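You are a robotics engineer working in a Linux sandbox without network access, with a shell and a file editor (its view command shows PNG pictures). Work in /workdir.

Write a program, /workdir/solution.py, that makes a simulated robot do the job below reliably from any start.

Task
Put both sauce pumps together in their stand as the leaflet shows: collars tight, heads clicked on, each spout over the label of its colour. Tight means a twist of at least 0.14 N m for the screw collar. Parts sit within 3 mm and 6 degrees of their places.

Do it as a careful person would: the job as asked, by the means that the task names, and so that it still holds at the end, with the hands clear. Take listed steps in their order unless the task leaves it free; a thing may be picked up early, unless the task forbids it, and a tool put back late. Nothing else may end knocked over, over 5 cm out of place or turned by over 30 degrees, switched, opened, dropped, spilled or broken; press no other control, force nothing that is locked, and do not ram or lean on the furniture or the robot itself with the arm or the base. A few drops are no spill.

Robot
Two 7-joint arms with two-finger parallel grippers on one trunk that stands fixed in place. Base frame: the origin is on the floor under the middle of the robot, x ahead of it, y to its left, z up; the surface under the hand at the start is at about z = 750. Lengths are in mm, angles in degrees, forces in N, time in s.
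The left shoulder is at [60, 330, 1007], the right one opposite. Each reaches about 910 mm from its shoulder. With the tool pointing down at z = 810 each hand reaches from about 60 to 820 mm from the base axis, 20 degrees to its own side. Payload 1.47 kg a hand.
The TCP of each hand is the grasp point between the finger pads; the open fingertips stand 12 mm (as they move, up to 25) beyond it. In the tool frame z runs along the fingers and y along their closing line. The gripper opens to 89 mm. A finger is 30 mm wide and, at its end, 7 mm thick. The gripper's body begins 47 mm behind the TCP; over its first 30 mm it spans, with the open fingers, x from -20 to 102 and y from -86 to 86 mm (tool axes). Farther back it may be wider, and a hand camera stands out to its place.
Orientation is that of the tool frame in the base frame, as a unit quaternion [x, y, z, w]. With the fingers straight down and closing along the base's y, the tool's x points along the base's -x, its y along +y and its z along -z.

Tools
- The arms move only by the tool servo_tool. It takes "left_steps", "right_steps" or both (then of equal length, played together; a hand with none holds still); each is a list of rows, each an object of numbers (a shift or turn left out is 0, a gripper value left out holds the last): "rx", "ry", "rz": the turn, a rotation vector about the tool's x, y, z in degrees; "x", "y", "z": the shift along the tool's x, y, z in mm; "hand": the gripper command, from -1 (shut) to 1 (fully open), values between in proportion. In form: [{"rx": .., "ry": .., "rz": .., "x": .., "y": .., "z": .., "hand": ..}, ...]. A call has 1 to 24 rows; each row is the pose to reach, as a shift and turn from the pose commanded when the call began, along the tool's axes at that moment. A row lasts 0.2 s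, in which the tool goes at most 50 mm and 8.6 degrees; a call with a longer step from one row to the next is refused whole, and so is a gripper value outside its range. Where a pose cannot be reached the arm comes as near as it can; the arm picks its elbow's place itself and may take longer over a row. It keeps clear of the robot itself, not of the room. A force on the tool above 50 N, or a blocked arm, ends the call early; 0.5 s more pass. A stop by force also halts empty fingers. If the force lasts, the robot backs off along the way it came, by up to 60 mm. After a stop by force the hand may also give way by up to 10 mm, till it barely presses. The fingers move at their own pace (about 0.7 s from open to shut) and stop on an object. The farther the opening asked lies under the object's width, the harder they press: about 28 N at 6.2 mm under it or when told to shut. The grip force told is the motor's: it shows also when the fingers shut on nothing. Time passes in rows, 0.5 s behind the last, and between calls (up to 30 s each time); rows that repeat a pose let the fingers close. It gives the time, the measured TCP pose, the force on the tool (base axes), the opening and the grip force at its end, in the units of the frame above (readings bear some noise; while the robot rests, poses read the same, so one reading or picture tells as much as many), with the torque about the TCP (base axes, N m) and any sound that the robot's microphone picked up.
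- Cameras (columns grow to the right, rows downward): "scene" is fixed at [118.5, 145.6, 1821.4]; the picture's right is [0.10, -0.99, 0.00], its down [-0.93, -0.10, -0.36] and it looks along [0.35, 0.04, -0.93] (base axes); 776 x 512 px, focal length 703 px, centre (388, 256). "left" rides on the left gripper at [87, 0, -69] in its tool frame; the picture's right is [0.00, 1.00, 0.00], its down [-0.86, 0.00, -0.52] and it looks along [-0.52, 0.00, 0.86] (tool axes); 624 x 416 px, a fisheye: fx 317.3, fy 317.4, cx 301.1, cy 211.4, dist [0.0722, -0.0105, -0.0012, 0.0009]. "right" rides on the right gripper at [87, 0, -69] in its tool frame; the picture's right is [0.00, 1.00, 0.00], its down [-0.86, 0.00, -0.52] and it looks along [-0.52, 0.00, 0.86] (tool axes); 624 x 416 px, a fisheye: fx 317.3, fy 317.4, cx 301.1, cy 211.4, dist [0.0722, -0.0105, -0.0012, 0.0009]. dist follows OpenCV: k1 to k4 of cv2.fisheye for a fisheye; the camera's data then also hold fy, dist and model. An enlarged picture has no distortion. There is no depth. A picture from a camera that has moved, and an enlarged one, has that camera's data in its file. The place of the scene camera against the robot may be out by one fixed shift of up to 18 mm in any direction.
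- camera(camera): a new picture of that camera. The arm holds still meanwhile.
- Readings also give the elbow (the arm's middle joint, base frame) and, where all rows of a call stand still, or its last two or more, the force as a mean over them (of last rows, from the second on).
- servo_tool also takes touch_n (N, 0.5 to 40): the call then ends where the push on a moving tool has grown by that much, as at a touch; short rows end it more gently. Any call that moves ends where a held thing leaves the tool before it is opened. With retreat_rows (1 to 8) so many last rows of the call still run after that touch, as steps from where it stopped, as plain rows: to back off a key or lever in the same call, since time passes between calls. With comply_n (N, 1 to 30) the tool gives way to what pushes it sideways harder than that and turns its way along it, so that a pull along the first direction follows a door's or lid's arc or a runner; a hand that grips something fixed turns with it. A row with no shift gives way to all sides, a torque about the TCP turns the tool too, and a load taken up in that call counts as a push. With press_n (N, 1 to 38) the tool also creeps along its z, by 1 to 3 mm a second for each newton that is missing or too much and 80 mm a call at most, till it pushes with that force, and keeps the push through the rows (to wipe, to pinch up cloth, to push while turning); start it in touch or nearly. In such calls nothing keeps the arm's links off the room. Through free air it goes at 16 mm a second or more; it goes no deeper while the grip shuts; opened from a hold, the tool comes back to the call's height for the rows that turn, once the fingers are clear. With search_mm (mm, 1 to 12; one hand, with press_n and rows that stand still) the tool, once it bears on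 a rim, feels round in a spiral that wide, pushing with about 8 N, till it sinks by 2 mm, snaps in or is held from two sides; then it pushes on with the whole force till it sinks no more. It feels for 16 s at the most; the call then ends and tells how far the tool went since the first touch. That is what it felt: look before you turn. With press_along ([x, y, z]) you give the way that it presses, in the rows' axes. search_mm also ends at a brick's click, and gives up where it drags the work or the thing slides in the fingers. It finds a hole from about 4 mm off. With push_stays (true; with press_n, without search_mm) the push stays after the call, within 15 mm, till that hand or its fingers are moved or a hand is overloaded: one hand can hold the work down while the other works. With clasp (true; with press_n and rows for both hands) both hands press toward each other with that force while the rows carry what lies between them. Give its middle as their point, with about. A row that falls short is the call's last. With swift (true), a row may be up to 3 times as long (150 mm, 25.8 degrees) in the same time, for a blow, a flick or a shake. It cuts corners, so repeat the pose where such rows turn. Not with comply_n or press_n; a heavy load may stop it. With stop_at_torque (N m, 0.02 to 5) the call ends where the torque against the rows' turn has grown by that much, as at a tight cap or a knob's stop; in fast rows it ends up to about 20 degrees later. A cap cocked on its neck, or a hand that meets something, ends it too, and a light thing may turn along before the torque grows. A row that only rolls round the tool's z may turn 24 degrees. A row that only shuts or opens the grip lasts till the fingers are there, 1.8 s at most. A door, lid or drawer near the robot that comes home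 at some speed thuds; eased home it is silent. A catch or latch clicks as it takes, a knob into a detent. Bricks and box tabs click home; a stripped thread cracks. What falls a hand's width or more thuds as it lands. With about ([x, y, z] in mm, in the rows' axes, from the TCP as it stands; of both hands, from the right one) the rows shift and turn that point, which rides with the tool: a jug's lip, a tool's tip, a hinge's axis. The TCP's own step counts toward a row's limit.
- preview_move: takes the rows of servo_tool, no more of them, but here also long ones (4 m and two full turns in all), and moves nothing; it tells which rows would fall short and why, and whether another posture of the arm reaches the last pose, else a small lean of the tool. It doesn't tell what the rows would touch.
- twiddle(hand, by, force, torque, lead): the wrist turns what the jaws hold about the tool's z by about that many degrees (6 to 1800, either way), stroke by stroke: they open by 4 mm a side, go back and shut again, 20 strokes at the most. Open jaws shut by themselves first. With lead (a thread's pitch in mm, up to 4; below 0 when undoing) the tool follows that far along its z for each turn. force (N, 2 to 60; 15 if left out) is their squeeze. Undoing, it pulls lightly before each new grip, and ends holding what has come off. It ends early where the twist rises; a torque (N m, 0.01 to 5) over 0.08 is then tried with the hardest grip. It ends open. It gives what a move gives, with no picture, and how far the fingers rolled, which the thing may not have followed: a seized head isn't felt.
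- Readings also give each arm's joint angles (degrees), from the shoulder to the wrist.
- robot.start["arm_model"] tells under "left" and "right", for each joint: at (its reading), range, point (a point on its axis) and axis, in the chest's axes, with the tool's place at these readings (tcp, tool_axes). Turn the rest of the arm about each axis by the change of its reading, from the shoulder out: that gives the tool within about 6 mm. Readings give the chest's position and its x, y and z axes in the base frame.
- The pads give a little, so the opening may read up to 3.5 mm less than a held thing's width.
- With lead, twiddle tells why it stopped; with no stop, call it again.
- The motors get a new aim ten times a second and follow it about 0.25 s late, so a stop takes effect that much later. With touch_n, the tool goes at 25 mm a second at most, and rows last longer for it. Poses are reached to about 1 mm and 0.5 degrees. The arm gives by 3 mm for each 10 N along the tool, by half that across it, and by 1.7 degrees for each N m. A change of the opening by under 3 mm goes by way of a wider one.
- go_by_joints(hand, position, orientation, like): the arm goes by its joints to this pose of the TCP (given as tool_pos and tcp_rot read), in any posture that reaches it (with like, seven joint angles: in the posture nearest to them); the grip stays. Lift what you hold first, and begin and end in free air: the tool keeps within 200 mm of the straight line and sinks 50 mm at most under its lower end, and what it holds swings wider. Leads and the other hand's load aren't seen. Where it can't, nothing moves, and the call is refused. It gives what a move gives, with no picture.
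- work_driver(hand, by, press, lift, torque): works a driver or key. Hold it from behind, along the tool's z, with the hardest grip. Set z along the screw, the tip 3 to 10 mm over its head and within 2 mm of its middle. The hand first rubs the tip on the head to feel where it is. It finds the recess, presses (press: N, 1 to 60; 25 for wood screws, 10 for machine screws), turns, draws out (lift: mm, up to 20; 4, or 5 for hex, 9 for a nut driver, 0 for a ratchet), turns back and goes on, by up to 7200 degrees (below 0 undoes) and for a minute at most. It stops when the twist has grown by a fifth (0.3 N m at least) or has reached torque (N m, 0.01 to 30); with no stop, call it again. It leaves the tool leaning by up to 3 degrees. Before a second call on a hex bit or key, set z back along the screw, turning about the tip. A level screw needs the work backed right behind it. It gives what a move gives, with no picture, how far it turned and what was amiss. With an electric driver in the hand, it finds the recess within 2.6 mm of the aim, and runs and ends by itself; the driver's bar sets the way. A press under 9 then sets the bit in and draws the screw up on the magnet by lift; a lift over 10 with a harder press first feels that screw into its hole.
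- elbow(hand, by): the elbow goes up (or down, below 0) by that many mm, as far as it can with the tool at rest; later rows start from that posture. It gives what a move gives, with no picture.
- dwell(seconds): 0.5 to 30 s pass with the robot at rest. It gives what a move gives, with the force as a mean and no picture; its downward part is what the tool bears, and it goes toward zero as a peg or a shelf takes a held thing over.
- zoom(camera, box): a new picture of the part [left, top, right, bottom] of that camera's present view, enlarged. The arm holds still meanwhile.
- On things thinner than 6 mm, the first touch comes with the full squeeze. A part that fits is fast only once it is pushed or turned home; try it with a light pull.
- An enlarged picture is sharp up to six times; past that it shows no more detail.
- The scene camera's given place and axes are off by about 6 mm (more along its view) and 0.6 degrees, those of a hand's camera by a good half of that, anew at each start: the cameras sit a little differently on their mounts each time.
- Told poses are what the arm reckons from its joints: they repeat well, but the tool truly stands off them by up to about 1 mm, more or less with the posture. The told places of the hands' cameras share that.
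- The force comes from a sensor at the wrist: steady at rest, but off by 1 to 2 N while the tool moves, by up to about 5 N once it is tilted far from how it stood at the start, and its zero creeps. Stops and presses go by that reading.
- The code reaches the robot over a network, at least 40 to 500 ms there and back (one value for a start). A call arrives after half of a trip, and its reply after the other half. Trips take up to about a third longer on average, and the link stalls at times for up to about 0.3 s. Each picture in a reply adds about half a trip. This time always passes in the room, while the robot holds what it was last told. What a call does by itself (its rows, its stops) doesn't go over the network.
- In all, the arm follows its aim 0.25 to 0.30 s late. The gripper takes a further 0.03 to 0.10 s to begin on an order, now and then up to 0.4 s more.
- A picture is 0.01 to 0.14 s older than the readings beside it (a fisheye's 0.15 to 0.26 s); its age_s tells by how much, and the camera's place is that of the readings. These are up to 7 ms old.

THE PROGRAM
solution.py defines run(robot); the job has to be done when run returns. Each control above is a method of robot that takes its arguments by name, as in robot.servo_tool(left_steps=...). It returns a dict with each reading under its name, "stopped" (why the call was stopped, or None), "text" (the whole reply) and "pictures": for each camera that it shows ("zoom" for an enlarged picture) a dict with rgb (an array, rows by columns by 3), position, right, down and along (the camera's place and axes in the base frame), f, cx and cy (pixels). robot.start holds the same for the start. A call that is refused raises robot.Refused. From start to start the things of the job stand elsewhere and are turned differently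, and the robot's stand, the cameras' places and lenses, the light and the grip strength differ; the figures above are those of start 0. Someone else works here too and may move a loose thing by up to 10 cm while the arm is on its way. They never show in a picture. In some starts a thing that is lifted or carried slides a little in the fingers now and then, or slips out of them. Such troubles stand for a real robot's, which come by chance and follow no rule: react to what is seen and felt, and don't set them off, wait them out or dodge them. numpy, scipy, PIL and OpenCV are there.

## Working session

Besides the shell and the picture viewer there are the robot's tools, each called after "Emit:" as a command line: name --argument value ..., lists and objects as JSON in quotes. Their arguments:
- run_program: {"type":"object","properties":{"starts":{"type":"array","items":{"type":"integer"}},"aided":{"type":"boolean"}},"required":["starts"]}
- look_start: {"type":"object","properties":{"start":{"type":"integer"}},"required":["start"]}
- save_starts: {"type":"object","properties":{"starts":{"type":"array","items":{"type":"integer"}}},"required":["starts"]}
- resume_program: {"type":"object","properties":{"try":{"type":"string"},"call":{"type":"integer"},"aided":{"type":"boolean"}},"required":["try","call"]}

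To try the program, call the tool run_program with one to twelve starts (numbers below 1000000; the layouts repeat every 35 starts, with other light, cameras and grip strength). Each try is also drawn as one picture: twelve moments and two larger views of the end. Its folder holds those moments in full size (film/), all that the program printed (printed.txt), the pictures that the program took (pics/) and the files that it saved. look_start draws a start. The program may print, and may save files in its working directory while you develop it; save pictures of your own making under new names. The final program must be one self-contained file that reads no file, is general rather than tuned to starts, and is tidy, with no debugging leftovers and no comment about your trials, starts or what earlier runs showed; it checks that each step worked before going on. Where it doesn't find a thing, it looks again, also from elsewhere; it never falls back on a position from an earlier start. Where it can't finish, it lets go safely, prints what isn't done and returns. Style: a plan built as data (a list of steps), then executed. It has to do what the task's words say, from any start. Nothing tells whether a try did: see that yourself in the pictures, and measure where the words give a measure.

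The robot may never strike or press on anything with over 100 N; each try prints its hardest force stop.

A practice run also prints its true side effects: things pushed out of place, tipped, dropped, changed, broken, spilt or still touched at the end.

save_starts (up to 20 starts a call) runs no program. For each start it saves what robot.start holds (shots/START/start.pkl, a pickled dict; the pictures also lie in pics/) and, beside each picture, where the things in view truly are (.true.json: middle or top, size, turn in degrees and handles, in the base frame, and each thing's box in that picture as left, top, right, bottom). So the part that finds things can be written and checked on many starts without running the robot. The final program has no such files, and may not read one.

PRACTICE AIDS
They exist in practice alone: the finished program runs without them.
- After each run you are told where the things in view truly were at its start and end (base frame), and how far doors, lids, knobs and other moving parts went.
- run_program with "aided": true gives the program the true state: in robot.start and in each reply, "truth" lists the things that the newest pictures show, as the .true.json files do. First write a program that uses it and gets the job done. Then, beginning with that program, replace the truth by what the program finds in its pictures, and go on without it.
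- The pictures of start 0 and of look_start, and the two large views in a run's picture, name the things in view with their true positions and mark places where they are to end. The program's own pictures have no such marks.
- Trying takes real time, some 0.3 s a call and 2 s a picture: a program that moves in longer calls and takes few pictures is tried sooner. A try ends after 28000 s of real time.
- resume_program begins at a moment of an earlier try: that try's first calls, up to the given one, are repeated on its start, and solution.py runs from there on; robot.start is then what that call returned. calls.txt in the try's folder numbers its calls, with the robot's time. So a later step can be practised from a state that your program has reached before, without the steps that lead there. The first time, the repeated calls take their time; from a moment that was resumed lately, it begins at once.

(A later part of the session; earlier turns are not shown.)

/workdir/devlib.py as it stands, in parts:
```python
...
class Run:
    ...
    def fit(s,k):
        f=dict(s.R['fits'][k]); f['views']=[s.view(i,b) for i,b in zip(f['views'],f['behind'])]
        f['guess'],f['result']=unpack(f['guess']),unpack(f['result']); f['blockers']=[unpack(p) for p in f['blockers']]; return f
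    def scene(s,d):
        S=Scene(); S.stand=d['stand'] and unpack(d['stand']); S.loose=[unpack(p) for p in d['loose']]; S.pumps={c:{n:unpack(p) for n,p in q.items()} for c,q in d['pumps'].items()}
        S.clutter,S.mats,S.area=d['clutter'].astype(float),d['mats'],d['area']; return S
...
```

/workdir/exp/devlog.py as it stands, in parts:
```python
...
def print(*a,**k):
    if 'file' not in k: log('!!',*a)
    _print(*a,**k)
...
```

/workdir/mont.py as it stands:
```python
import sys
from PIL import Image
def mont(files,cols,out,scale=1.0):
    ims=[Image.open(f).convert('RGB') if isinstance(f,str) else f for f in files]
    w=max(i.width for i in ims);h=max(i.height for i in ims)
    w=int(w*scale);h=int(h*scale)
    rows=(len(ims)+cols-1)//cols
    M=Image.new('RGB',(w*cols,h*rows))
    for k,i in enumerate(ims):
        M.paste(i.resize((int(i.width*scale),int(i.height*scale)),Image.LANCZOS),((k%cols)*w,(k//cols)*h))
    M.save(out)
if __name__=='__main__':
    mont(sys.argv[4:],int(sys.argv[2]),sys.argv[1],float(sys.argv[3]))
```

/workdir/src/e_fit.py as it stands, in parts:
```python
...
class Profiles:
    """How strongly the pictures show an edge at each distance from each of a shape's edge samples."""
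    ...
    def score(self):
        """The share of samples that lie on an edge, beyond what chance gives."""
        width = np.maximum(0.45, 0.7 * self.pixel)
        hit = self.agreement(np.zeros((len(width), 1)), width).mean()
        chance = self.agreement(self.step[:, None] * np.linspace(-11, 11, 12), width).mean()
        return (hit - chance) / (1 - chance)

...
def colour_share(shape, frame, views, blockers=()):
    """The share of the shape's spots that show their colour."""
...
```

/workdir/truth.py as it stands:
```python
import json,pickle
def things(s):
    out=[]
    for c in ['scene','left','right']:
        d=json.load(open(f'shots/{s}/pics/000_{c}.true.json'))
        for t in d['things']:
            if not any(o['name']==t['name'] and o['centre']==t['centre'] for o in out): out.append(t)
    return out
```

```bash
cd /workdir && cat src/k_skills.py
```

```text
# ---------------------------------------------------------------- moving about and looking

def anywhere(places):
    return np.ones(places.shape[:-1], bool)


class Worker:
    """The robot with what it knows of the scene."""

    def __init__(self, robot):
        self.robot, self.scene = robot, Scene()
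        self.hands = [Hand(robot, "left"), Hand(robot, "right")]
        self.chance = np.random.default_rng(1)

    def travel(self, hand, target):
        """Bring the tool to a pose over the top of everything, with the other arm out of the way."""
        for other in self.hands:
            if other is not hand and not other.parked:
                self.park(other)
        self.cross(hand, target)

    def cross(self, hand, target):
        hand.parked = False
        joints = hand.chain.solve(target)[0][0]
        floor = self.scene.skyline(hand.arc(joints, 30)[:, :3, 3], 130) + (25 if hand.load else 60)
        start, end = hand.above(hand.pose, floor), hand.above(target, floor)
        if hand.miss(start) > 3:
            hand.glide(start)
        joints = hand.chain.solve(end, joints)[0][0]
        if hand.load or not hand.jump(end, joints):
            hand.follow([hand.above(tool, floor) for tool in hand.arc(joints, 30)])
        if hand.miss(target) > 3:
            hand.glide(target)
        if hand.miss(target) > 15:
            raise Trouble(f"the {hand.side} arm fell short of its aim")

    def park(self, hand):
        side = 55 * hand.outward
        self.cross(hand, tool_pose(hand.chain.shoulder + 330 * heading(side) + 110 * Z, side - 90 * hand.outward))
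        hand.parked = True

    def take_post(self, hand, tools):
        """Go to the first of some poses that the arm reaches well, to look from there; tells whether there is one."""
        reached = hand.chain.solve(np.array(tools))[1]
        reached &= [hand.bearing(carry(tool, -330 * Z))[1] > 230 for tool in tools]
        if reached.any():
            tool = tools[reached.argmax()]
            self.travel(hand, hand.above(tool, self.scene.skyline(tool[None, :3, 3], 130) + 30))
            if hand.gap > 5:
                hand.grip(0)
        return reached.any()

    def hands_for(self, place):
        """The hands, the handier one for a place first."""
        return sorted(self.hands, key=lambda hand: max(520, hand.bearing(place)[1]) + 100 * hand.parked)

    def view_from(self, eyes):
        """Wide pictures downward from near these places."""
        views, nearest = [], [min(self.hands, key=lambda hand: hand.bearing(eye)[1]) for eye in eyes]
        for hand in sorted(self.hands, key=lambda hand: hand.parked):
            waiting = [eye for eye, other in zip(eyes, nearest) if other is hand]
            while waiting:
                eye = waiting.pop(np.linalg.norm(np.array(waiting) - hand.pose[:3, 3], axis=1).argmin())
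                side, way = 1 if len(views) // 2 % 2 else -1, hand.bearing(eye)[0]
                tools = [camera_pose(eye - back * heading(way), way + side * turn, pitch) for back in (0, 50, 100)
                         for turn, pitch in ((60, 25), (90, 20), (120, 15), (40, 25), (20, 30), (0, 40))]
                if self.take_post(hand, tools):
                    views.append(hand.zoom((0, -0.2), 0.8))
        return views

    def close_ups(self, points):
        """Enlarged pictures of some points, from either side."""
        views, centre = [], points.mean(axis=0)
        hand = self.hands_for(centre)[0]
        for side in (-1, 1):
            tools = [tool_pose((0, 0, 0), hand.bearing(centre)[0] + side * turn, pitch)
                     for turn, pitch in ((70, 0), (110, 0), (140, -10), (40, 15), (150, -20), (15, 35))]
            if self.take_post(hand, [moved(tool, centre - carry(tool @ MOUNT, (0, -30, 290))) for tool in tools]):
                views.append(hand.look_at(points, 15))
        return views

    def survey(self):
        """Look over the whole table: first near the robot, then round the parts found, then beyond them."""
        grid = np.array([(320 + 165 * i, 190 * (j + i % 2 / 2), 0) for i in range(-2, 5) for j in range(-5, 7)])
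        grid += self.chance.uniform(-22, 22, grid.shape) * (1, 1, 0)
        distance = np.min([np.linalg.norm((grid - hand.chain.shoulder)[:, :2], axis=1) for hand in self.hands], axis=0)
        scene, views, unseen = self.scene, [], (distance > 240) & (distance < 900)
        area = scene.area
        for margin, height in ((0, 1130), (100, 1130), (230, 1190))[area is not None:]:
            if area is None:
                wanted = (grid[:, 0] > 250) & (distance < 470 + margin) & (np.abs(grid[:, 1] - 50) < 600)
            else:
                wanted = inside(area, grid) > -margin
            views += self.view_from(grid[wanted & unseen] + height * Z)
            unseen &= ~wanted
            if scene.area is None and margin <= 100:
                calibrate(views)
                scene.stand, scene.loose = None, []
            self.take_in(views, rough=margin == 0)
            if scene.area is None and len(scene.parts) > 2:
                area = np.vstack([part.corners[:, :2] for part in scene.parts])
            if margin and not scene.missing():
                break
        if not scene.stand:
            raise Trouble("the stand was not found")
        if scene.area is None:
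            scene.area, scene.mats = area, find_mats(views, area)

    def look_round(self, place):
        """Look again at all that lies near a place."""
        first = self.chance.uniform(0, 72)
        views = self.view_from([place * (1, 1, 0) + 115 * heading(first + 72 * k) + 1090 * Z for k in range(5)])
        if len(views) > 2:
            self.take_in(views, lambda places: np.linalg.norm(places[..., :2] - place[:2], axis=-1) < 190)

    def take_in(self, views, concerned=anywhere, rough=False):
        """Bring the scene up to date from wide pictures, and look closer at what they leave in doubt."""
        scene, volume = self.scene, Volume(views)
        scene.renew_clutter(volume.cloud, concerned)
        self.find_stand(volume, views, concerned)
        hints = []
        for part in [part for part in scene.loose if concerned(part.middle) and len(views_of(part.middle, views)) > 2]:
            scene.loose.remove(part)
            seen = identify(part.kind, part.frame, views_of(part.middle, views), scene.parts)
            unmoved = seen.belief > 0.8 and np.linalg.norm(seen.middle - part.middle) < 4 and abs(seen.tilt - part.tilt) < 15
            (scene.loose if unmoved else hints).append(seen)
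        hints += [examine(part.kind, part.frame, views_of(part.middle, views), (2, 2, 3, 2, 2, 3), scene.parts)
                  for part in scene.open_seats() if part.kind in scene.missing() and part.kind.name not in SUNK]
        for ways in ("likely",) if rough else ("likely", "unlikely"):
            for kind, count in scene.missing().items():
                for rests in getattr(kind, ways) * (kind is not KINDS["stand"]):
                    hints += candidates(volume, views, kind, rests, count + 2, scene.parts)
            self.accept(hints, SEEN if rough else PLAIN if scene.area is None else np.inf)
            hints = []
        scene.renew_clutter(volume.cloud, concerned)

    def find_stand(self, volume, views, concerned):
        scene, kind, seen = self.scene, KINDS["stand"], []
        if scene.stand:
            near = views_of(scene.stand.middle, views)
            if len(near) < 3 or not concerned(scene.stand.middle):
                return
            seen = [identify(kind, scene.stand.frame, near, scene.fitted)]
        if not seen or seen[0].belief < SEEN:
            seen += candidates(volume, views, kind, LEVEL, 3, [])
        best = max(seen, key=by_merit, default=None)
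        if best and best.belief >= SEEN:
            scene.place_stand(best.frame)

    def accept(self, hints, plain):
        """Take the best of some possible parts into the scene, as far as their kinds are missing."""
        scene, refuted = self.scene, []
        for part in sorted(hints, key=by_merit, reverse=True):
            alike = [other for other in refuted if other.kind is part.kind]
            possible = part.belief >= POSSIBLE and part.corners[:, 2].min() > TABLE - 6
            if not possible or part.kind not in scene.missing() or any(map(part.overlaps, scene.parts + alike)):
                continue
            if part.belief >= plain:
                scene.loose.append(part)
            elif plain > SEEN and len(alike) < 2:
                seen = identify(part.kind, part.frame, self.close_ups(part.corners), scene.parts)
                scene.loose.append(seen) if seen.belief >= NEAR else refuted.append(part)

    def refit(self, part, views, slack, anchor=None, blockers=None):
        """The part as the views show it: near where it is thought to be, or else farther off."""
        blockers = self.scene.others(part) if blockers is None else blockers
        near = examine(part.kind, part.frame, views, slack, blockers, 4, anchor)
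        rivals = [examine(part.kind, part.frame, views, 2.5 * np.array(slack), blockers, 10, anchor)]
        rivals += [examine(part.kind, near.frame @ twin, views, slack, blockers, 4, anchor) for twin in part.kind.twins[:2]]
        return max([near] + rivals, key=lambda seen: seen.belief * (1.1 if seen is near else 1))

    def track(self, part, views):
        """Correct a loose part's pose; gives the move by which it was out."""
        seen = self.refit(part, views, (1.5, 1.5, 1.5, 2, 2, 2))
        if seen.belief < NEAR:
            self.scene.loose.remove(part)
            raise Trouble(f"the {part.kind.name} is not where it was thought to be", part.middle)
        move, part.frame = part.kind.displacement(part.frame, seen.frame), seen.frame
        return move

    def track_load(self, hand, view):
        """Correct the load's pose in the fingers."""
        anchor = hand.pose @ shift(z=finger_tip(hand.gap) - 6)
        seen = self.refit(Part(hand.load.kind, hand.held), [view], (1.5, 0.4, 1.2, 1, 3, 2), anchor, ())
        if seen.belief < SEEN:
            raise Trouble(f"the {seen.kind.name} does not lie in the fingers as it should")
        hand.load.frame = inverse(hand.pose) @ seen.frame

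    def track_fitted(self, part, views):
        """Correct the pose of the stand or of a part in it, and take the rest along; gives the part's move."""
        scene, top = self.scene, part.shape.corners[:, 2].max()
        if part.kind.name == "plunger":
            part.frame = next(scene.seat("plunger", colour) for colour, pump in scene.pumps.items() if part in pump.values())
            seen = self.refit(part, views, (0.4, 0.4, 0.6, 1.5, 1.5, 1), aligned(part.frame) @ shift(z=6))
        else:
            seen = self.refit(part, views, (1.5, 1.5, 0.6, 0.3, 0.3, 1), aligned(part.frame) @ shift(z=top))
        if seen.belief < SEEN:
            raise Trouble(f"the {part.kind.name} is not where it was thought to be", scene.stand.middle)
        move = part.kind.displacement(part.frame, seen.frame)
        if part is scene.stand:
            scene.place_stand(seen.frame)
            return move
        if part.kind.name != "plunger":
            scene.place_stand(moved(scene.stand.frame, (seen.frame - part.frame)[:3, 3] * (1, 1, 0)))
        part.frame = seen.frame
        return move


# ---------------------------------------------------------------- handling the parts

TOUCH = 4.0
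FEELING = [(0, 0, 0), (1.2, 0, 0), (-1.2, 0, 0), (0, 1.1, 2), (0, -1.1, -2), (2.4, 0, -3), (-2.4, 0, 3)]
MOST_GRASPS = 6
TWIST = 0.25  # N m
THREAD = 7.0  # how far a collar sinks till it is tight


def tool_for(hand, frame):
    """The tool's pose that brings the load to a pose."""
    nominal = frame @ hand.load.grasp
    return hand.load.kind.displacement(nominal @ hand.load.frame, frame) @ nominal


def lowest_tip(hand, tool):
    return carry(tool, fingertips([hand.load.width])[0])[:, 2].min()


class Fitter(Worker):
    """The robot's skills with the pumps' parts."""

    def __init__(self, robot):
        super().__init__(robot)
        self.failed = []  # grasps that did not work

    def close_in(self, hand, part, tool, width, track):
        """Come in round a part with open fingers, looking on the way."""
        views = []
        self.travel(hand, hand.above(tool @ shift(z=-HOVER), TABLE + 125))
        hand.grip(width + OPENING + 8)
        for back in (HOVER, 40):
            aim = hand.above(tool @ shift(z=-back), TABLE)
            if views and hand.glide(aim, 10, touch_n=TOUCH)["stopped"]:
                raise Trouble(f"something is in the way of the {part.kind.name}", part.middle)
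            views.append(hand.look_at(part.corners, 12))
            tool = track(part, views) @ tool
        soles = carry(tool, fingertips([width])[0])
        tool = moved(tool, np.clip(1.2 - (soles[:, 2] - self.scene.ground(soles)).min(), 0, 2) * Z)
        hand.grip(width + OPENING)
        hand.follow(straight(hand.pose, tool @ shift(z=-30), 5) + straight(tool @ shift(z=-30), tool, 4), touch_n=TOUCH)
        if hand.miss(tool) > 4:
            raise Trouble(f"the fingers did not get round the {part.kind.name}", part.middle)
        return tool

    def pinch(self, hand, part, width):
        hand.grip(0)
        if not -4.5 < hand.gap - width < 3.5:
            raise Trouble(f"the fingers did not close well on the {part.kind.name}", part.middle)

    def draw_back(self, hand, width):
        """Open the fingers and take them away."""
        hand.grip(width + OPENING)
        hand.glide(hand.above(hand.pose @ shift(z=-70), TABLE), 15)

    def pick(self, move):
        hand, part = move.hand, move.part
        grasp = inverse(squared(part)) @ move.tool
        self.failed.append(move.tool)
        tool = self.close_in(hand, part, move.tool, move.width, self.track)
        self.pinch(hand, part, move.width)
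        self.scene.loose.remove(part)
        self.failed.pop()
        centred = shift(y=-(inverse(hand.pose) @ tool)[1, 3]) @ inverse(hand.pose) @ part.frame
        hand.load = Load(part.kind, centred, grasp=grasp, width=move.width, origin=squared(part))
        hand.glide(moved(hand.pose, 25 * Z), 8)

    def let_go(self, hand):
        """Give up the load; gives the part, where it was let go."""
        part, width, hand.load = Part(hand.load.kind, hand.held), hand.load.width, None
        self.scene.loose.append(part)
        self.draw_back(hand, width)
        return part

    def set_down(self, hand, frame):
        """Set the load down on the table."""
        self.travel(hand, tool_for(hand, moved(frame, 25 * Z)))
        view = hand.look_at(carry(hand.held, hand.load.shape.corners), 10)
        with contextlib.suppress(Trouble):
            self.track_load(hand, view)
        hand.glide(tool_for(hand, moved(frame, 8 * Z)), 5, touch_n=TOUCH)
        hand.glide(tool_for(hand, moved(frame, -6 * Z)), 1.5, touch_n=3)
        part = self.let_go(hand)
        if 3 < part.tilt < 45:
            part.frame = shift(*frame[:2, 3], self.scene.ground(frame[None, :3, 3])[0]) @ aligned(pose(frame[:3, :3]))
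        return part

    def line_up(self, hand, name, colour, tool_at, entry):
        """Bring the load over its seat, and see how both truly stand."""
        scene, views, guides = self.scene, [], self.scene.guides(name, colour)
        self.travel(hand, hand.above(tool_at(entry - 45), scene.skyline(guides[0].middle[None], 120) + 20))
        for depth in (None, entry - 9):
            if depth and hand.glide(tool_at(depth), 10, touch_n=TOUCH)["stopped"]:
                raise Trouble(f"something is in the way of the {name}", scene.stand.middle)
            rim = carry(scene.mouth(name, colour), hand.load.shape.corners * (1, 1, 0))
            view = hand.look_at(np.vstack([carry(hand.held, hand.load.shape.corners), rim]), 14)
            views.append(view.behind(hand.load))
            self.track_load(hand, view)
            for guide in guides:
                self.track_fitted(guide, views)

    def insert(self, hand, name, colour, target):
        """Take the load to its seat and let it go there."""
        scene, seat = self.scene, SEATS[name]
        variant = inverse(scene.seat(name, colour)) @ target
        stem = scene.pumps[colour]["plunger"] if name == "collar" else None
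        entry = SEATS["plunger"].depth - SEATS["head"].rim if stem else 0

        def tool_at(depth, trial=(0, 0, 0)):
            mouth = scene.mouth(name, colour)
            aside = trial[0] * np.cross(hand.pose[:3, 1], -Z) + trial[1] * hand.pose[:3, 1]
            if stem:
                aside += (scene.mouth("head", colour) - mouth)[:3, 3] * np.clip((-depth - 4) / 10, 0, 1)
            return tool_for(hand, moved(mouth @ shift(z=-depth) @ spin(Z, trial[2]) @ variant, aside * (1, 1, 0)))

        def depth_now():
            return -(inverse(scene.mouth(name, colour)) @ hand.held @ inverse(variant))[2, 3]

        for _ in range(2):
            self.line_up(hand, name, colour, tool_at, entry)
            room = lowest_tip(hand, tool_at(0)) - scene.mouth(name, colour)[2, 3] - seat.tips
            if room < seat.depth - seat.drop - 5:
                raise Trouble(f"the {name} sits too deep in the fingers")
            last = room if seat.drop and room < seat.depth + 3 else seat.depth + 3
            enough, start = min(last, seat.depth) - 3, min(entry, last) - 4
            for trial in FEELING:
                hand.glide(tool_at(start, trial), 5)
                depths = [start]
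                while depths[-1] < last:
                    slow = depths[-1] < entry + 8 or depths[-1] > last - 12 or stem
                    depths.append(min(last, depths[-1] + (2 if slow else 5)))
                hand.follow([tool_at(depth, trial) for depth in depths], touch_n=TOUCH)
                if (name == "head" and depth_now() > 2.5 and self.click(hand)) or depth_now() >= enough:
                    return self.let_go(hand)
                start = max(depth_now() - 3, entry - 4) if name != "head" else -4
            if depth_now() >= 20:
                return self.let_go(hand)
        raise Trouble(f"the {name} did not go in")

    def click(self, hand):
        """Press the head in the fingers down on its stem; tells whether it was heard to click."""
        down = -self.scene.stand.frame[:3, 2]
        reply = hand.glide(moved(hand.pose, 30 * down), 1.5, touch_n=20)
        hand.glide(moved(hand.pose, -2 * down))
        return any(sound in reply["text"] for sound in ("snap", "click"))

    def bore_is_blue(self, colour):
        """Look straight down a barrel: its wall mirrors the ball, unless the spring is in between."""
        scene = self.scene
        eye = carry(scene.mouth("ball", colour), 165 * Z)
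        for hand in self.hands_for(eye):
            ways = (60, 20), (-60, 20), (100, 15), (-100, 15), (30, 25), (0, 25), (0, 35)
            if self.take_post(hand, [camera_pose(eye, hand.bearing(eye)[0] + turn, pitch) for turn, pitch in ways]):
                view = hand.look_at(carry(scene.mouth("ball", colour), 20 * circle(8)))
                self.track_fitted(scene.pumps[colour]["barrel"], [view])
                rings = carry(scene.mouth("ball", colour), np.array([7.8 * circle(48), 12.3 * circle(48)]))
                wall, rim = np.log(np.median(sample(view.rgb, view.project(rings)[0]), axis=1) + 5)
                return (wall - rim) @ (-1, 0, 1) > 0.45
        raise Trouble("the barrel cannot be looked into")

    def is_seated(self, name, colour):
        """Whether a part is in this seat; one that is not accounted for may have gone down the barrel."""
        scene, kind = self.scene, kind_for(name, colour)
        if name in scene.pumps[colour]:
            return True
        if name in SUNK and kind in scene.missing() and self.bore_is_blue(colour) == (name == "ball"):
            scene.loose.append(Part(kind, scene.seat(name, colour)))
        for part in (part for part in scene.loose if part.kind is kind):
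            if (np.abs(scene.misfit(part, name, colour)) <= SEATS[name].tolerance).all():
                scene.install(part, name, colour)
                return True
        return False

    def fit_part(self, name, colour):
        """Find a part and put it in its seat, taking it anew on the way where that is needed."""
        scene, kind = self.scene, kind_for(name, colour)
        for _ in range(MOST_GRASPS):
            if self.is_seated(name, colour):
                return
            options = [next_move(scene, self.hands, part, name, colour, self.failed)
                       for part in scene.loose if part.kind is kind]
            options = [option for option in options if option[0]]
            if not options:
                raise Lost(f"no {kind.name} is in sight that can be taken")
            move, final = min(options, key=lambda option: option[0].cost)
            self.pick(move)
            part = self.insert(move.hand, name, colour, move.target) if final else self.set_down(move.hand, move.target)
            if final and name in SUNK:
                scene.loose.remove(part)
            elif final and name == "head":
                scene.install(part, name, colour)
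            else:
                part.frame = scene.seat(name, colour) if final and name == "plunger" else part.frame
                self.track(part, [move.hand.look_at(part.corners, 12)])
        raise Trouble(f"the {name} would not stay in its seat")

    def reach_round(self, part, height, width, yaws):
        """Put the fingers of the handier hand round a fitted part from straight above; gives that hand."""
        centre = aligned(part.frame, self.scene.stand.frame[:3, 2])
        tools = np.array([centre @ tool_pose((0, 0, height + finger_tip(width)), yaw) for yaw in yaws])
        options = []
        for hand in self.hands:
            joints, reached = hand.chain.solve(tools)
            options += [(hand.stretch(tool) / 10 + abs(q[6]), hand, tool) for q, tool in zip(joints[reached], tools[reached])]
        if not options:
            raise Trouble(f"the {part.kind.name} is out of reach")
        _, hand, tool = min(options, key=lambda option: option[0])
        tool = self.close_in(hand, part, tool, width, self.track_fitted)
        hand.glide(aligned(tool, -centre[:3, 2]))
        return hand

    def tighten(self, colour):
        """Screw a collar down till it is tight; one that binds on the way is undone, to be put on anew."""
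        self.fit_part("collar", colour)
        scene, collar = self.scene, self.scene.pumps[colour]["collar"]
        hand, rolled = self.reach_round(collar, 4, 37.2, ALL_ROUND), 0.0
        for _ in range(3):
            reply = hand.checked(self.robot.twiddle(hand=hand.side, by=720, force=20, torque=TWIST, lead=2), True)
            rolled += reply["fingers rolled"]
            if reply["stopped"]:
                break
        sunk = min(rolled / 180, THREAD + scene.misfit(collar, "collar", colour)[2])
        collar.frame = collar.frame @ shift(z=-sunk)
        self.draw_back(hand, 37.2)
        views = [hand.look_at(collar.corners, 16)]
        for part in (scene.pumps[colour]["barrel"], collar):
            self.track_fitted(part, views)
        low = scene.misfit(collar, "collar", colour)[2] < 2 - THREAD
        if low and "torque" in (reply["stopped"] or ""):
            return
        if not low:
            hand = self.reach_round(collar, 4, 37.2, ALL_ROUND)
            hand.checked(self.robot.twiddle(hand=hand.side, by=-min(rolled + 180, 1260), force=40, lead=-2), True)
            self.draw_back(hand, 37.2)
            collar.frame = scene.seat("collar", colour)
        raise Trouble("the collar did not go down tight")

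    def aim_spout(self, colour):
        """See where a spout points, and turn the head till it is over its label."""
        scene, head = self.scene, self.scene.pumps[colour]["head"]
        for _ in range(4):
            views = self.close_ups(np.vstack([scene.stand.corners, head.corners]))
            for part in (scene.stand, scene.pumps[colour]["collar"], head):
                self.track_fitted(part, views)
            error = scene.misfit(head, "head", colour)[5]
            if abs(error) < 2.5:
                return
            hand = self.reach_round(head, 11, 32.9, (0, 180))
            self.pinch(hand, head, 32.9)
            error = scene.misfit(head, "head", colour)[5]
            hand.glide(hand.pose @ spin(Z, error))
            head.frame = head.frame @ spin(Z, -error)
            self.draw_back(hand, 32.9)
        raise Trouble("the spout would not stay over its label")
```

```bash
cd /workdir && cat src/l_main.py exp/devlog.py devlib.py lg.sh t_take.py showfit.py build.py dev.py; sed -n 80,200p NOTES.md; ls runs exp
```

```text
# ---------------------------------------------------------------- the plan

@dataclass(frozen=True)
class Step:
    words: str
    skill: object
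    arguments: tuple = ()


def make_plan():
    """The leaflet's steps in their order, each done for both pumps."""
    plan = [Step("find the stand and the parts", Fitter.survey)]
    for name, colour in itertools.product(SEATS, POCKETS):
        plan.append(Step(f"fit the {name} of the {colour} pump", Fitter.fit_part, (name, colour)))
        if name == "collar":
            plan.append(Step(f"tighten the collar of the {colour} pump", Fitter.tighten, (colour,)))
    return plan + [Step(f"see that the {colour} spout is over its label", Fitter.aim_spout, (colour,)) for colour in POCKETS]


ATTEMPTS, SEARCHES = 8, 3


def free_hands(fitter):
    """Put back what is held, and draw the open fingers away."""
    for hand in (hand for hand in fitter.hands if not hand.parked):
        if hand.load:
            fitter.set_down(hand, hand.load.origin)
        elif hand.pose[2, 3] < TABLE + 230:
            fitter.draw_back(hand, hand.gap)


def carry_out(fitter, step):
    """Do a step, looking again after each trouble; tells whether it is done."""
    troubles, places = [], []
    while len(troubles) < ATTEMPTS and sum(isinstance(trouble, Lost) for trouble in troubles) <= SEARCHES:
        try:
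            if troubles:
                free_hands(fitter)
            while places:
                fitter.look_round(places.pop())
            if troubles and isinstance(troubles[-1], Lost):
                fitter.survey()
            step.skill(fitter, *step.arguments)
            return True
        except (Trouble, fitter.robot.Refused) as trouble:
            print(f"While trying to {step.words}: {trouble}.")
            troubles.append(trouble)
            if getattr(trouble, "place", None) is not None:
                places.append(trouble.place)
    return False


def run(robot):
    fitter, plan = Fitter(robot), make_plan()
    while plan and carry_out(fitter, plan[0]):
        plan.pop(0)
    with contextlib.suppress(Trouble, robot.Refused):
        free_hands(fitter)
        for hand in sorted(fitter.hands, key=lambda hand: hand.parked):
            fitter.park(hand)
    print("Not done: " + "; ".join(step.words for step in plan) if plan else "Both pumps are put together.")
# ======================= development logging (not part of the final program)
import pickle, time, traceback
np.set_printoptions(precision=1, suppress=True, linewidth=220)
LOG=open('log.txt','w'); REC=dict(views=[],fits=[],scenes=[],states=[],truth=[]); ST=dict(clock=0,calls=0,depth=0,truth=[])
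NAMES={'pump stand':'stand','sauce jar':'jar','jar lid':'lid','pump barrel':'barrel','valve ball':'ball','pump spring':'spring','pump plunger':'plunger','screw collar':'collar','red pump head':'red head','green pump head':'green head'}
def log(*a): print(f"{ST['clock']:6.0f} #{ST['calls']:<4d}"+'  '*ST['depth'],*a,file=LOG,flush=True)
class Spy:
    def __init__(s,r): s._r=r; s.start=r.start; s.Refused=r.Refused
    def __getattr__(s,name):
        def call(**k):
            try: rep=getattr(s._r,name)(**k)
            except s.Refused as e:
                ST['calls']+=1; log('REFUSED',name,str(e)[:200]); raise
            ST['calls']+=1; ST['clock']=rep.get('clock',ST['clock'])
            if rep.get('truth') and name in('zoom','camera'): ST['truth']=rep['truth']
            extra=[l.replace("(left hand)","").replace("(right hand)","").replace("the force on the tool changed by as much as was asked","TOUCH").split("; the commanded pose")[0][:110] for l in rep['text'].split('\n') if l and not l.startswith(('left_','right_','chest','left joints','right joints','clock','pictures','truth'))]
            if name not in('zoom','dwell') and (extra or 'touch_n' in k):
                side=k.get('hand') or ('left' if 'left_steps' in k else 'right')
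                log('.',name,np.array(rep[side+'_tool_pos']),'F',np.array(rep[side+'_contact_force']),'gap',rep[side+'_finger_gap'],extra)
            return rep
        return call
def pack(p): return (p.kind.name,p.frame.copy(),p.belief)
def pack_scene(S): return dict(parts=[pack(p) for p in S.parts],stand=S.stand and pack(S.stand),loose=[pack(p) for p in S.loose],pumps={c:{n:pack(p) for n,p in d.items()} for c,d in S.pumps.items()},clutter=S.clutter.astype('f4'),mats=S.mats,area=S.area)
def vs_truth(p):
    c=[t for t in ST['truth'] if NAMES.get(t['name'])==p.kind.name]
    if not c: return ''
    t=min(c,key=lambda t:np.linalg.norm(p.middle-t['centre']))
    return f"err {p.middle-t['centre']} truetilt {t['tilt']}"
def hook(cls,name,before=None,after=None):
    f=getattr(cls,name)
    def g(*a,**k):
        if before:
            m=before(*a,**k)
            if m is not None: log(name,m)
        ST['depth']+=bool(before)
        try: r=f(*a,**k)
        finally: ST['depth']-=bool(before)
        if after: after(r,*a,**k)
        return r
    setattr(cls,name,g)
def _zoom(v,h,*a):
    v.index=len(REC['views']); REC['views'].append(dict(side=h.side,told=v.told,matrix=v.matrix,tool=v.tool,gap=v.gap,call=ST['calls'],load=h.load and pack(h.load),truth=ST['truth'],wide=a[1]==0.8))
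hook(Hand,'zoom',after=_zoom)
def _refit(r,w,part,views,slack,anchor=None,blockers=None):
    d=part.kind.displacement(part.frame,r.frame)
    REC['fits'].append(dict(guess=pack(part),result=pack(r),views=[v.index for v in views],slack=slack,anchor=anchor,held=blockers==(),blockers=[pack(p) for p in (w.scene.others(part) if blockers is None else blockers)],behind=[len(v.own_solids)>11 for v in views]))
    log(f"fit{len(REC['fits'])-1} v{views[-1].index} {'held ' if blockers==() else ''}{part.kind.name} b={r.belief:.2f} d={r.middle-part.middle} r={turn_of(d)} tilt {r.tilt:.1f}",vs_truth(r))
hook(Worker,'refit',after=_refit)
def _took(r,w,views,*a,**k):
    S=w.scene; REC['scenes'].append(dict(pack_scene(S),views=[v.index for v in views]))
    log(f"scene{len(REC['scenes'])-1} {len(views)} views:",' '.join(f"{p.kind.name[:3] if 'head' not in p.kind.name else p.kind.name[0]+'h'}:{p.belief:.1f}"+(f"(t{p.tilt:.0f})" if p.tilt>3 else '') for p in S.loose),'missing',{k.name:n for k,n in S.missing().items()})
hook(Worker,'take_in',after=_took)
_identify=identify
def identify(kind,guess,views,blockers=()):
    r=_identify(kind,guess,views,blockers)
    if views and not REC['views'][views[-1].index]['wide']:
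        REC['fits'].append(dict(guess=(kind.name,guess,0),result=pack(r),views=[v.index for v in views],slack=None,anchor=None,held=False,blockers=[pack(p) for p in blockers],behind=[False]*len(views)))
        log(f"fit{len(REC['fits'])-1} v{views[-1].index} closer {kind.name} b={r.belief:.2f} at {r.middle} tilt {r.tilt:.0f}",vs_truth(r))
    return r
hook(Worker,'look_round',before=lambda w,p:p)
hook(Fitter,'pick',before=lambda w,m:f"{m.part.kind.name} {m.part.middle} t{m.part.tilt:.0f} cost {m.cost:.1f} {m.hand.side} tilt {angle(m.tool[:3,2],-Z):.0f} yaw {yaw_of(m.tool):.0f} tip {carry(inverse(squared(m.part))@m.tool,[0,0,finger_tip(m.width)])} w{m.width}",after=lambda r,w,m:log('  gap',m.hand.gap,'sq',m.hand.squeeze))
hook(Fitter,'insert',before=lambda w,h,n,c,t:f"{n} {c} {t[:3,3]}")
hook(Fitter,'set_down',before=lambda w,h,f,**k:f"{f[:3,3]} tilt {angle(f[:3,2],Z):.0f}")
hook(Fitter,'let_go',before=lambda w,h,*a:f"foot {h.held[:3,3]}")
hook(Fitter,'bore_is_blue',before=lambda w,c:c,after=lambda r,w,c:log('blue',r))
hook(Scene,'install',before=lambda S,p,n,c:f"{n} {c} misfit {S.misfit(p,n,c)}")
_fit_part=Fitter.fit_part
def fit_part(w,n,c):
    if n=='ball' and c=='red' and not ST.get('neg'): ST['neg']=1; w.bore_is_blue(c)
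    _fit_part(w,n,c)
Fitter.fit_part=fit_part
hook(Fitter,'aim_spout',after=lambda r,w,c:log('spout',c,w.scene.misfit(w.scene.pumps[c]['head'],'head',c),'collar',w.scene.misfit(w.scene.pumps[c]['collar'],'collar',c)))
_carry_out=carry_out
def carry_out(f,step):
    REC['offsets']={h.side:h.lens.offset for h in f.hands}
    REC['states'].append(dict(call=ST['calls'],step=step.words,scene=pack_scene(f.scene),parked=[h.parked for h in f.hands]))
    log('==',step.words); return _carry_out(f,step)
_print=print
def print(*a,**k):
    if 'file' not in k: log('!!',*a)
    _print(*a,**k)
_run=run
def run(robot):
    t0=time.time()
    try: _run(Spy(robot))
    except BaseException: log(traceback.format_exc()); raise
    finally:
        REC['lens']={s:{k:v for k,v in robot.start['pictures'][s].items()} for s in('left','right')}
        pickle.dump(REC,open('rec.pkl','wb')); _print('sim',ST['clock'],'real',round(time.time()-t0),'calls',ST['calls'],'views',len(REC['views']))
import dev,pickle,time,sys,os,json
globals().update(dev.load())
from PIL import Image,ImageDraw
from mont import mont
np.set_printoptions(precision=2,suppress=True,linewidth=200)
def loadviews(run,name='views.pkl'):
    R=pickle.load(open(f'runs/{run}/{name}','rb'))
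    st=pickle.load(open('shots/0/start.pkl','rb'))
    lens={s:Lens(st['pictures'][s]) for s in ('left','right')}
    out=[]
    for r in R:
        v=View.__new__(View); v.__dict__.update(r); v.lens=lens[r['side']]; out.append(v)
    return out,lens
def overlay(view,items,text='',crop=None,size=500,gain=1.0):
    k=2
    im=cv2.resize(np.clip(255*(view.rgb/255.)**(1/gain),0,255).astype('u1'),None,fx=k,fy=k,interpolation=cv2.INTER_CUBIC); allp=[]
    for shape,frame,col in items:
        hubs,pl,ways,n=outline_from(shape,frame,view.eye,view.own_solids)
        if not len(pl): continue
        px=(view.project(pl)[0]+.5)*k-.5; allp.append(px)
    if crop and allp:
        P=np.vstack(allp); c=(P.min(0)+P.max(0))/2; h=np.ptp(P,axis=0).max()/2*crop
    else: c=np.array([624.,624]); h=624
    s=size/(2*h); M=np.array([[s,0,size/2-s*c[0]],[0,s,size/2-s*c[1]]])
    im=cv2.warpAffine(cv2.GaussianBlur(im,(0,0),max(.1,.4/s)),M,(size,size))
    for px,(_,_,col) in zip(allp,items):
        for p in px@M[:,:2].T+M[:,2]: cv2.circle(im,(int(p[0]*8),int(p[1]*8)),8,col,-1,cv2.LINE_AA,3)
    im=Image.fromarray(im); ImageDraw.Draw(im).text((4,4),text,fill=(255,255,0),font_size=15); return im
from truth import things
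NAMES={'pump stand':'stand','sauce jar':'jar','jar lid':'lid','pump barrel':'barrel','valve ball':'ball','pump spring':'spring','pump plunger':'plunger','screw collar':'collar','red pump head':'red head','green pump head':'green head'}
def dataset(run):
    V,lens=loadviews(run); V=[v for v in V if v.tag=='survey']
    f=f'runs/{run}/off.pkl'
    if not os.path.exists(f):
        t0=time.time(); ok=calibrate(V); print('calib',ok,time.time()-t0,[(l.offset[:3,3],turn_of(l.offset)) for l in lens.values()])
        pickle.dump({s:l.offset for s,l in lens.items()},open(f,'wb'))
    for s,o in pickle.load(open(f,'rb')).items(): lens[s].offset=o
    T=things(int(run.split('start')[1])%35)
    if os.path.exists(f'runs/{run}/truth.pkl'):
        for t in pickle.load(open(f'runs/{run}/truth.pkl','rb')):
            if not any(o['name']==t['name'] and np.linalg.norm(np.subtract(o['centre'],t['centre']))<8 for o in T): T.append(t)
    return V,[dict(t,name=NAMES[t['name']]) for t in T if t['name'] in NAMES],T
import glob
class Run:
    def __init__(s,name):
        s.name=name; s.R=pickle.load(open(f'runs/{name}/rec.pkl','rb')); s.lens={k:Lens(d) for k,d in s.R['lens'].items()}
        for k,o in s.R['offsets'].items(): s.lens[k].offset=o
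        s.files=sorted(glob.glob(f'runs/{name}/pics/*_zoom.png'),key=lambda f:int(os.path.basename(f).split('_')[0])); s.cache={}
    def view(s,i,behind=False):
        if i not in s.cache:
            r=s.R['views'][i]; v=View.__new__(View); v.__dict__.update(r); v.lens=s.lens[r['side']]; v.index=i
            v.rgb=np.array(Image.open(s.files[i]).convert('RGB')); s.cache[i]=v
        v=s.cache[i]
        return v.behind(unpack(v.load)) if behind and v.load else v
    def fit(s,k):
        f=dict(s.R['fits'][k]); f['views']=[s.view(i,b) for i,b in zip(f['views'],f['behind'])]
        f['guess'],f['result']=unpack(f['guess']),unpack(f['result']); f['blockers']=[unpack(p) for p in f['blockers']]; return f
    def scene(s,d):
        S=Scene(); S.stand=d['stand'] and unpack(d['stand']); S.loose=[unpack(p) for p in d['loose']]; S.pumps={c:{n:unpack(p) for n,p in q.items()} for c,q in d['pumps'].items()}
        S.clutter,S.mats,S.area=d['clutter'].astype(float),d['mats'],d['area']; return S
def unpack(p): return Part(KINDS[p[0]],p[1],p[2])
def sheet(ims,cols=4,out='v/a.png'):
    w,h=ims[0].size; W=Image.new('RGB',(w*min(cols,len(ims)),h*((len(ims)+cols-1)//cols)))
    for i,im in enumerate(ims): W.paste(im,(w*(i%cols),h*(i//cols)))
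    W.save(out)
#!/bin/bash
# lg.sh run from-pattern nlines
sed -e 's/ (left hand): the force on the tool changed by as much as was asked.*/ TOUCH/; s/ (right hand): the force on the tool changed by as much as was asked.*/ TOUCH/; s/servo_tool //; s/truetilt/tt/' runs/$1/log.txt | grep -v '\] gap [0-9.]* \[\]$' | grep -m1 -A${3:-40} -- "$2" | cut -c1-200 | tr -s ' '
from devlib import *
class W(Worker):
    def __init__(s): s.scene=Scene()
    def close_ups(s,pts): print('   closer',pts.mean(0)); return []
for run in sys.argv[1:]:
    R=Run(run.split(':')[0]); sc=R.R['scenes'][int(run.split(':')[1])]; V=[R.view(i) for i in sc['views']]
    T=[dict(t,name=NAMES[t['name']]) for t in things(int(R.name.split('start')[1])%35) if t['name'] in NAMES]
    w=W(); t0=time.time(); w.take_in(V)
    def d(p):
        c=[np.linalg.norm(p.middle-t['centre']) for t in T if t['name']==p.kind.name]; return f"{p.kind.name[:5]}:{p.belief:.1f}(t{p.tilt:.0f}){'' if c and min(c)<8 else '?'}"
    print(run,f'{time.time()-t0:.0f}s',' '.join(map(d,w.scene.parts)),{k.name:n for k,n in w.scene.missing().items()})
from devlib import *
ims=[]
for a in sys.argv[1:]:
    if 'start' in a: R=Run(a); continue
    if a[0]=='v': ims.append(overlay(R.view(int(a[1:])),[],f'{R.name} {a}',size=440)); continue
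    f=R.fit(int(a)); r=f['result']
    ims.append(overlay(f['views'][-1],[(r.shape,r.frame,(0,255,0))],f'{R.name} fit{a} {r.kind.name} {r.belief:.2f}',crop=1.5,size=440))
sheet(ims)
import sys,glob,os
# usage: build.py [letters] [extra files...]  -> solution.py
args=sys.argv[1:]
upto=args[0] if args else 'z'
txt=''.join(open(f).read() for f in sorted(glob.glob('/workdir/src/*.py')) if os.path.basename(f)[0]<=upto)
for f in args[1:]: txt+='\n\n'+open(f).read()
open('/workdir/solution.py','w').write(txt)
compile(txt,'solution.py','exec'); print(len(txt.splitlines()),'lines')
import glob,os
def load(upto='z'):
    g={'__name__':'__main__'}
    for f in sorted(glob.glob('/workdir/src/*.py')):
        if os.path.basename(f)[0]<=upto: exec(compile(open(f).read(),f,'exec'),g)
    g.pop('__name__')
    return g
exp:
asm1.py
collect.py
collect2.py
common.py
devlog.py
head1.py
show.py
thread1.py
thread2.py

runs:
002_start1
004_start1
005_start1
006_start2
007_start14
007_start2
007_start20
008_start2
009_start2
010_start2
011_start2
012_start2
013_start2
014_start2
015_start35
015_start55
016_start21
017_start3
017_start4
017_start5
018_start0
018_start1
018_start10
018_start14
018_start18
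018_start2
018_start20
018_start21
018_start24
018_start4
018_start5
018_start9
```

```bash
cd /workdir && grep -h "blue" runs/018_start*/log.txt | head -20; for r in 018_start0 018_start1 018_start2 018_start18; do echo $r; grep '!!' runs/$r/log.txt | cut -c1-160; done; ./lg.sh 018_start2 "slipped" 14; grep -B12 -m1 slipped runs/018_start2/log.txt | cut -c1-200
```

```text
   480 #215  bore_is_blue red
   491 #220  blue False
   538 #244  bore_is_blue red
   545 #249  blue True
   601 #275  bore_is_blue green
   614 #280  blue True
   671 #305  bore_is_blue red
   678 #310  blue False
   736 #334  bore_is_blue green
   747 #339  blue False
   765 #341  bore_is_blue red
   777 #346  blue False
   826 #370  bore_is_blue red
   833 #375  blue True
   884 #400  bore_is_blue green
   894 #405  blue True
   952 #430  bore_is_blue red
   959 #435  blue False
  1099 #498  bore_is_blue green
  1111 #504  blue False
018_start0
   836 #376  !! While trying to fit the plunger of the green pump: the fingers did not get round the plunger.
  1508 #623  !! While trying to see that the green spout is over its label: the stand is not where it was thought to be.
  1567 #654  !! While trying to see that the green spout is over its label: the stand is not where it was thought to be.
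  1629 #685  !! While trying to see that the green spout is over its label: the stand is not where it was thought to be.
  1684 #716  !! While trying to see that the green spout is over its label: the stand is not where it was thought to be.
  1741 #747  !! While trying to see that the green spout is over its label: the stand is not where it was thought to be.
  1796 #778  !! While trying to see that the green spout is over its label: the stand is not where it was thought to be.
  1852 #809  !! While trying to see that the green spout is over its label: the stand is not where it was thought to be.
  1906 #840  !! While trying to see that the green spout is over its label: the stand is not where it was thought to be.
  1912 #842  !! Not done: see that the green spout is over its label
018_start1
   168 #71   !! While trying to fit the jar of the red pump: the fingers did not get round the jar.
   421 #182  !! While trying to fit the jar of the green pump: the jar is not where it was thought to be.
   995 #450  !! While trying to fit the spring of the green pump: the spring slipped out of the fingers.
  1606 #663  !! While trying to fit the head of the red pump: the plunger is not where it was thought to be.
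  1708 #706  !! While trying to fit the head of the red pump: the collar is not where it was thought to be.
  1804 #749  !! While trying to fit the head of the red pump: the collar is not where it was thought to be.
  1859 #776  !! While trying to fit the head of the red pump: no red head is in sight that can be taken.
  1987 #840  !! While trying to fit the head of the red pump: no red head is in sight that can be taken.
  2125 #907  !! While trying to fit the head of the red pump: no red head is in sight that can be taken.
  2253 #971  !! While trying to fit the head of the red pump: no red head is in sight that can be taken.
  2267 #973  !! Not done: fit the head of the red pump; fit the head of the green pump; see that the red spout is over its label; see that the green spout is ov
018_start2
   502 #173  !! While trying to fit the jar of the green pump: the jar is not where it was thought to be.
   584 #206  !! While trying to fit the jar of the green pump: no jar is in sight that can be taken.
   770 #281  !! While trying to fit the jar of the green pump: the jar slipped out of the fingers.
   860 #317  !! While trying to fit the jar of the green pump: no jar is in sight that can be taken.
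   984 #372  !! While trying to fit the jar of the green pump: no jar is in sight that can be taken.
  1109 #424  !! While trying to fit the jar of the green pump: no jar is in sight that can be taken.
  1125 #426  !! Not done: fit the jar of the green pump; fit the lid of the red pump; fit the lid of the green pump; fit the barrel of the red pump; fit the bar
018_start18
  1145 #462  !! While trying to fit the plunger of the green pump: no plunger is in sight that can be taken.
  1414 #577  !! While trying to fit the plunger of the green pump: no plunger is in sight that can be taken.
  1702 #694  !! While trying to fit the plunger of the green pump: no plunger is in sight that can be taken.
  2021 #829  !! While trying to fit the plunger of the green pump: no plunger is in sight that can be taken.
  2030 #833  !! Not done: fit the plunger of the green pump; fit the collar of the red pump; tighten the collar of the red pump; fit the collar of the green pum
 770 #281 !! While trying to fit the jar of the green pump: the jar slipped out of the fingers.
 774 #283 look_round [761.3 407.3 960.8]
 820 #305 fit22 v86 closer jar b=0.49 at [651.4 163.6 805.9] tilt 0 err [ -9.6 -86.4 3.9] tt 0
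 839 #311 fit23 v88 closer jar b=0.26 at [904.7 306.5 798.6] tilt 5 err [ 120.7 -112.5 16.6] tt 93
 860 #317 fit24 v90 closer jar b=2.86 at [784.4 418.6 781. ] tilt 93 err [ 0.4 -0.4 -1. ] tt 93
 860 #317 scene5 5 views: bal:2.1 lid:2.6 rh:2.4 gh:2.3 col:2.0 plu:1.9 plu:1.9(t95) bar:1.4(t88) bal:2.5 spr:1.6 col:1.5(t14) bar:1.4 spr:1.4 lid:2.9 jar:2.9(t93) missing {}
 860 #317 !! While trying to fit the jar of the green pump: no jar is in sight that can be taken.
 984 #372 scene6 17 views: bal:2.1 lid:2.4 rh:2.4 gh:2.4 col:2.2 plu:2.0 plu:1.8(t95) bar:1.5(t88) bal:2.2 spr:1.9 col:1.7(t13) bar:1.2 spr:1.5 lid:2.8 jar:3.4(t93) missing {}
 984 #372 !! While trying to fit the jar of the green pump: no jar is in sight that can be taken.
 1109 #424 scene7 17 views: bal:2.2 lid:2.5 rh:2.5 gh:2.5 col:2.1 plu:2.0 plu:1.9(t95) bar:1.5(t88) bal:2.2 spr:1.7 col:1.8(t13) bar:1.4 spr:1.7 lid:2.6 jar:3.3(t93) missing {}
 1109 #424 !! While trying to fit the jar of the green pump: no jar is in sight that can be taken.
 1125 #426 !! Not done: fit the jar of the green pump; fit the lid of the red pump; fit the lid of the green pump; fit the barrel of the red pump; fit the barrel of the green pump; fit the ball of t
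   584 #206    scene3 5 views: lid:2.6 bal:2.4 lid:2.3 rh:2.3 gh:2.4 col:2.0 plu:2.0 plu:1.9(t95) bar:2.1(t87) bal:2.3 spr:2.1 col:1.8(t14) bar:1.5 spr:1.4 missing {'jar': 1}
   584 #206  !! While trying to fit the jar of the green pump: no jar is in sight that can be taken.
   739 #268  fit19 v77 closer jar b=2.62 at [729.8 575.5 799.5] tilt 8 err [ 0.8 -0.5 -0.5] truetilt 8
   739 #268  scene4 17 views: lid:2.6 bal:2.1 lid:2.6 rh:2.4 gh:2.3 col:2.0 plu:1.9 plu:1.9(t95) bar:1.4(t88) bal:2.5 spr:1.6 col:1.5(t14) bar:1.4 spr:1.4 jar:2.6(t8) missing {}
   739 #268  pick jar [729.8 575.5 799.5] t8 cost 3.5 left tilt 12 yaw 40 tip [ -0.  -34.3  51.3] w52.0
   748 #272    fit20 v78 jar b=2.48 d=[-0.7 -0.4 -1. ] r=[ 0.4 -0.3 -0.1] tilt 7.6 err [ 0.1 -0.9 -1.5] truetilt 8
   753 #273    . servo_tool [743.2 595.4 864.5] F [ 0.2 -0.1 -0.5] gap 74.9 []
   755 #275    fit21 v79 jar b=2.30 d=[-0.1 -0.2  0.3] r=[-0.3  0.  -0. ] tilt 7.9 err [ 0.  -1.1 -1.2] truetilt 8
   761 #277    . servo_tool [751.  596.5 824.8] F [ 0.4 -0.6 -0.4] gap 66.9 []
   765 #279    gap 52.1 sq 24.4
   765 #279  insert jar green [649.6 158.8 758. ]
   770 #281    . servo_tool [761.3 407.3 960.8] F [ 1.3  0.6 -1.4] gap 0.0 ['heard: thud', 'stopped in row 9 : the held thing left the tool']
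   770 #281  !! While trying to fit the jar of the green pump: the jar slipped out of the fingers.
```

```bash
cd /workdir && cat > t_last.py <<'E'
from devlib import *
import collections
out=collections.defaultdict(list)
for run in sys.argv[1:]:
    R=Run(run)
    for k,f0 in enumerate(R.R['fits']):
        if f0['held'] or f0['slack'] is None or f0['anchor'] is not None or len(f0['views'])<2: continue
        f=R.fit(k); r=f['result']; v=f['views'][-1:]
        try: b=Profiles(r.shape,r.frame,v,f['blockers'],4.0).score()/r.kind.clear*min(1,colour_share(r.shape,r.frame,v,f['blockers'])/.55)
        except Trouble: b=0
        out[r.kind.name].append(f"{r.belief:.1f}/{b:.1f}")
    R.cache={}
for k,v in out.items(): print(k,' '.join(v))
E
python3 t_last.py 018_start0 018_start1 018_start2 018_start18 017_start3 017_start4 017_start5
```

```text
jar 2.9/2.8 2.7/2.6 1.6/0.2 2.8/2.7 2.4/2.2 2.7/2.6 0.9/0.6 2.3/2.4 3.0/2.9 2.7/2.4 2.4/2.4 2.9/2.8 3.1/3.1 2.5/2.4 2.8/2.5 3.2/3.2
lid 3.6/3.7 3.1/3.1 3.1/3.2 3.2/3.0 3.1/3.1 3.1/3.2 3.4/3.5 3.2/3.0 2.9/2.8 3.2/3.2 3.2/3.4 3.2/2.9
barrel 2.4/2.5 2.7/2.8 2.4/2.3 2.8/2.8 2.4/2.5 2.5/2.6 2.9/2.8 2.6/2.6 2.4/2.5 2.4/2.6 2.8/2.7 2.8/2.7 2.5/2.5
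ball 2.5/2.5 2.8/2.8 2.9/2.9 2.9/2.9 3.0/3.0 2.3/2.3 3.0/3.0 2.4/1.8 2.4/2.4 2.6/2.7 3.0/3.0 2.8/2.7
spring 3.3/3.6 2.1/2.1 3.6/3.8 2.3/2.7 2.9/3.1 2.8/3.9 2.5/2.7 3.3/3.6 3.2/3.3 3.0/3.3 2.8/3.1 2.9/3.4 2.4/2.4
plunger 2.6/2.7 2.1/2.2 2.1/2.0 2.1/1.8 2.1/2.1 2.2/2.1 2.5/2.6 2.6/2.7 2.0/1.9 1.9/1.7 2.4/2.0 2.3/2.1 2.3/1.9 2.2/2.0
collar 2.3/2.3 2.5/2.6 2.1/2.1 2.5/2.5 2.3/2.2 1.7/1.9 2.2/2.3 2.5/2.5 2.5/2.5 2.4/2.4 2.5/2.6 0.9/-0.0 2.5/2.3 1.6/1.7 2.0/2.1 2.0/1.9 2.4/2.5 1.8/2.0 2.4/2.5 1.9/2.1
red head 3.3/3.3 3.3/3.3 3.3/3.3 2.9/3.0 3.2/2.2 1.8/1.2 2.1/1.3 3.0/2.0
green head 3.2/3.2 2.8/2.1 2.6/2.0 2.6/2.1 2.6/2.1 2.8/2.3 2.6/2.1
```

```bash
cd /workdir && cat > t_a.py <<'E'
from devlib import *
R=Run('018_start2'); S=R.scene(R.R['scenes'][5]); j=[p for p in S.loose if p.kind.name=='jar'][0]
print(j.frame, S.area.min(0), S.area.max(0), S.mats)
E
python3 t_a.py; python3 showfit.py 018_start2 24 v89 v84 v85; ls runs/018_start2 runs/018_start2/film | head -40
```

```text
[[ -0.1    0.76   0.64 756.25]
 [ -0.01   0.64  -0.77 452.35]
 [ -1.    -0.08  -0.06 783.47]
 [  0.     0.     0.     1.  ]] [ 452.98 -404.31] [804.84 578.7 ] [array([[493.25, 547.84],
       [502.76, 327.74],
       [762.66, 338.98],
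       [753.15, 559.08]]), array([[ 489.98, -230.31],
       [ 749.98, -230.31],
       [ 749.98,    9.69],
       [ 489.98,    9.69]])]
runs/018_start2:
calls.txt
film
film.png
log.txt
pics
printed.txt
rec.pkl
solution.py

runs/018_start2/film:
00_0s.png
01_24s.png
02_64s.png
03_105s.png
04_160s.png
05_261s.png
06_329s.png
07_476s.png
08_593s.png
09_737s.png
10_1015s.png
11_1125s.png
```

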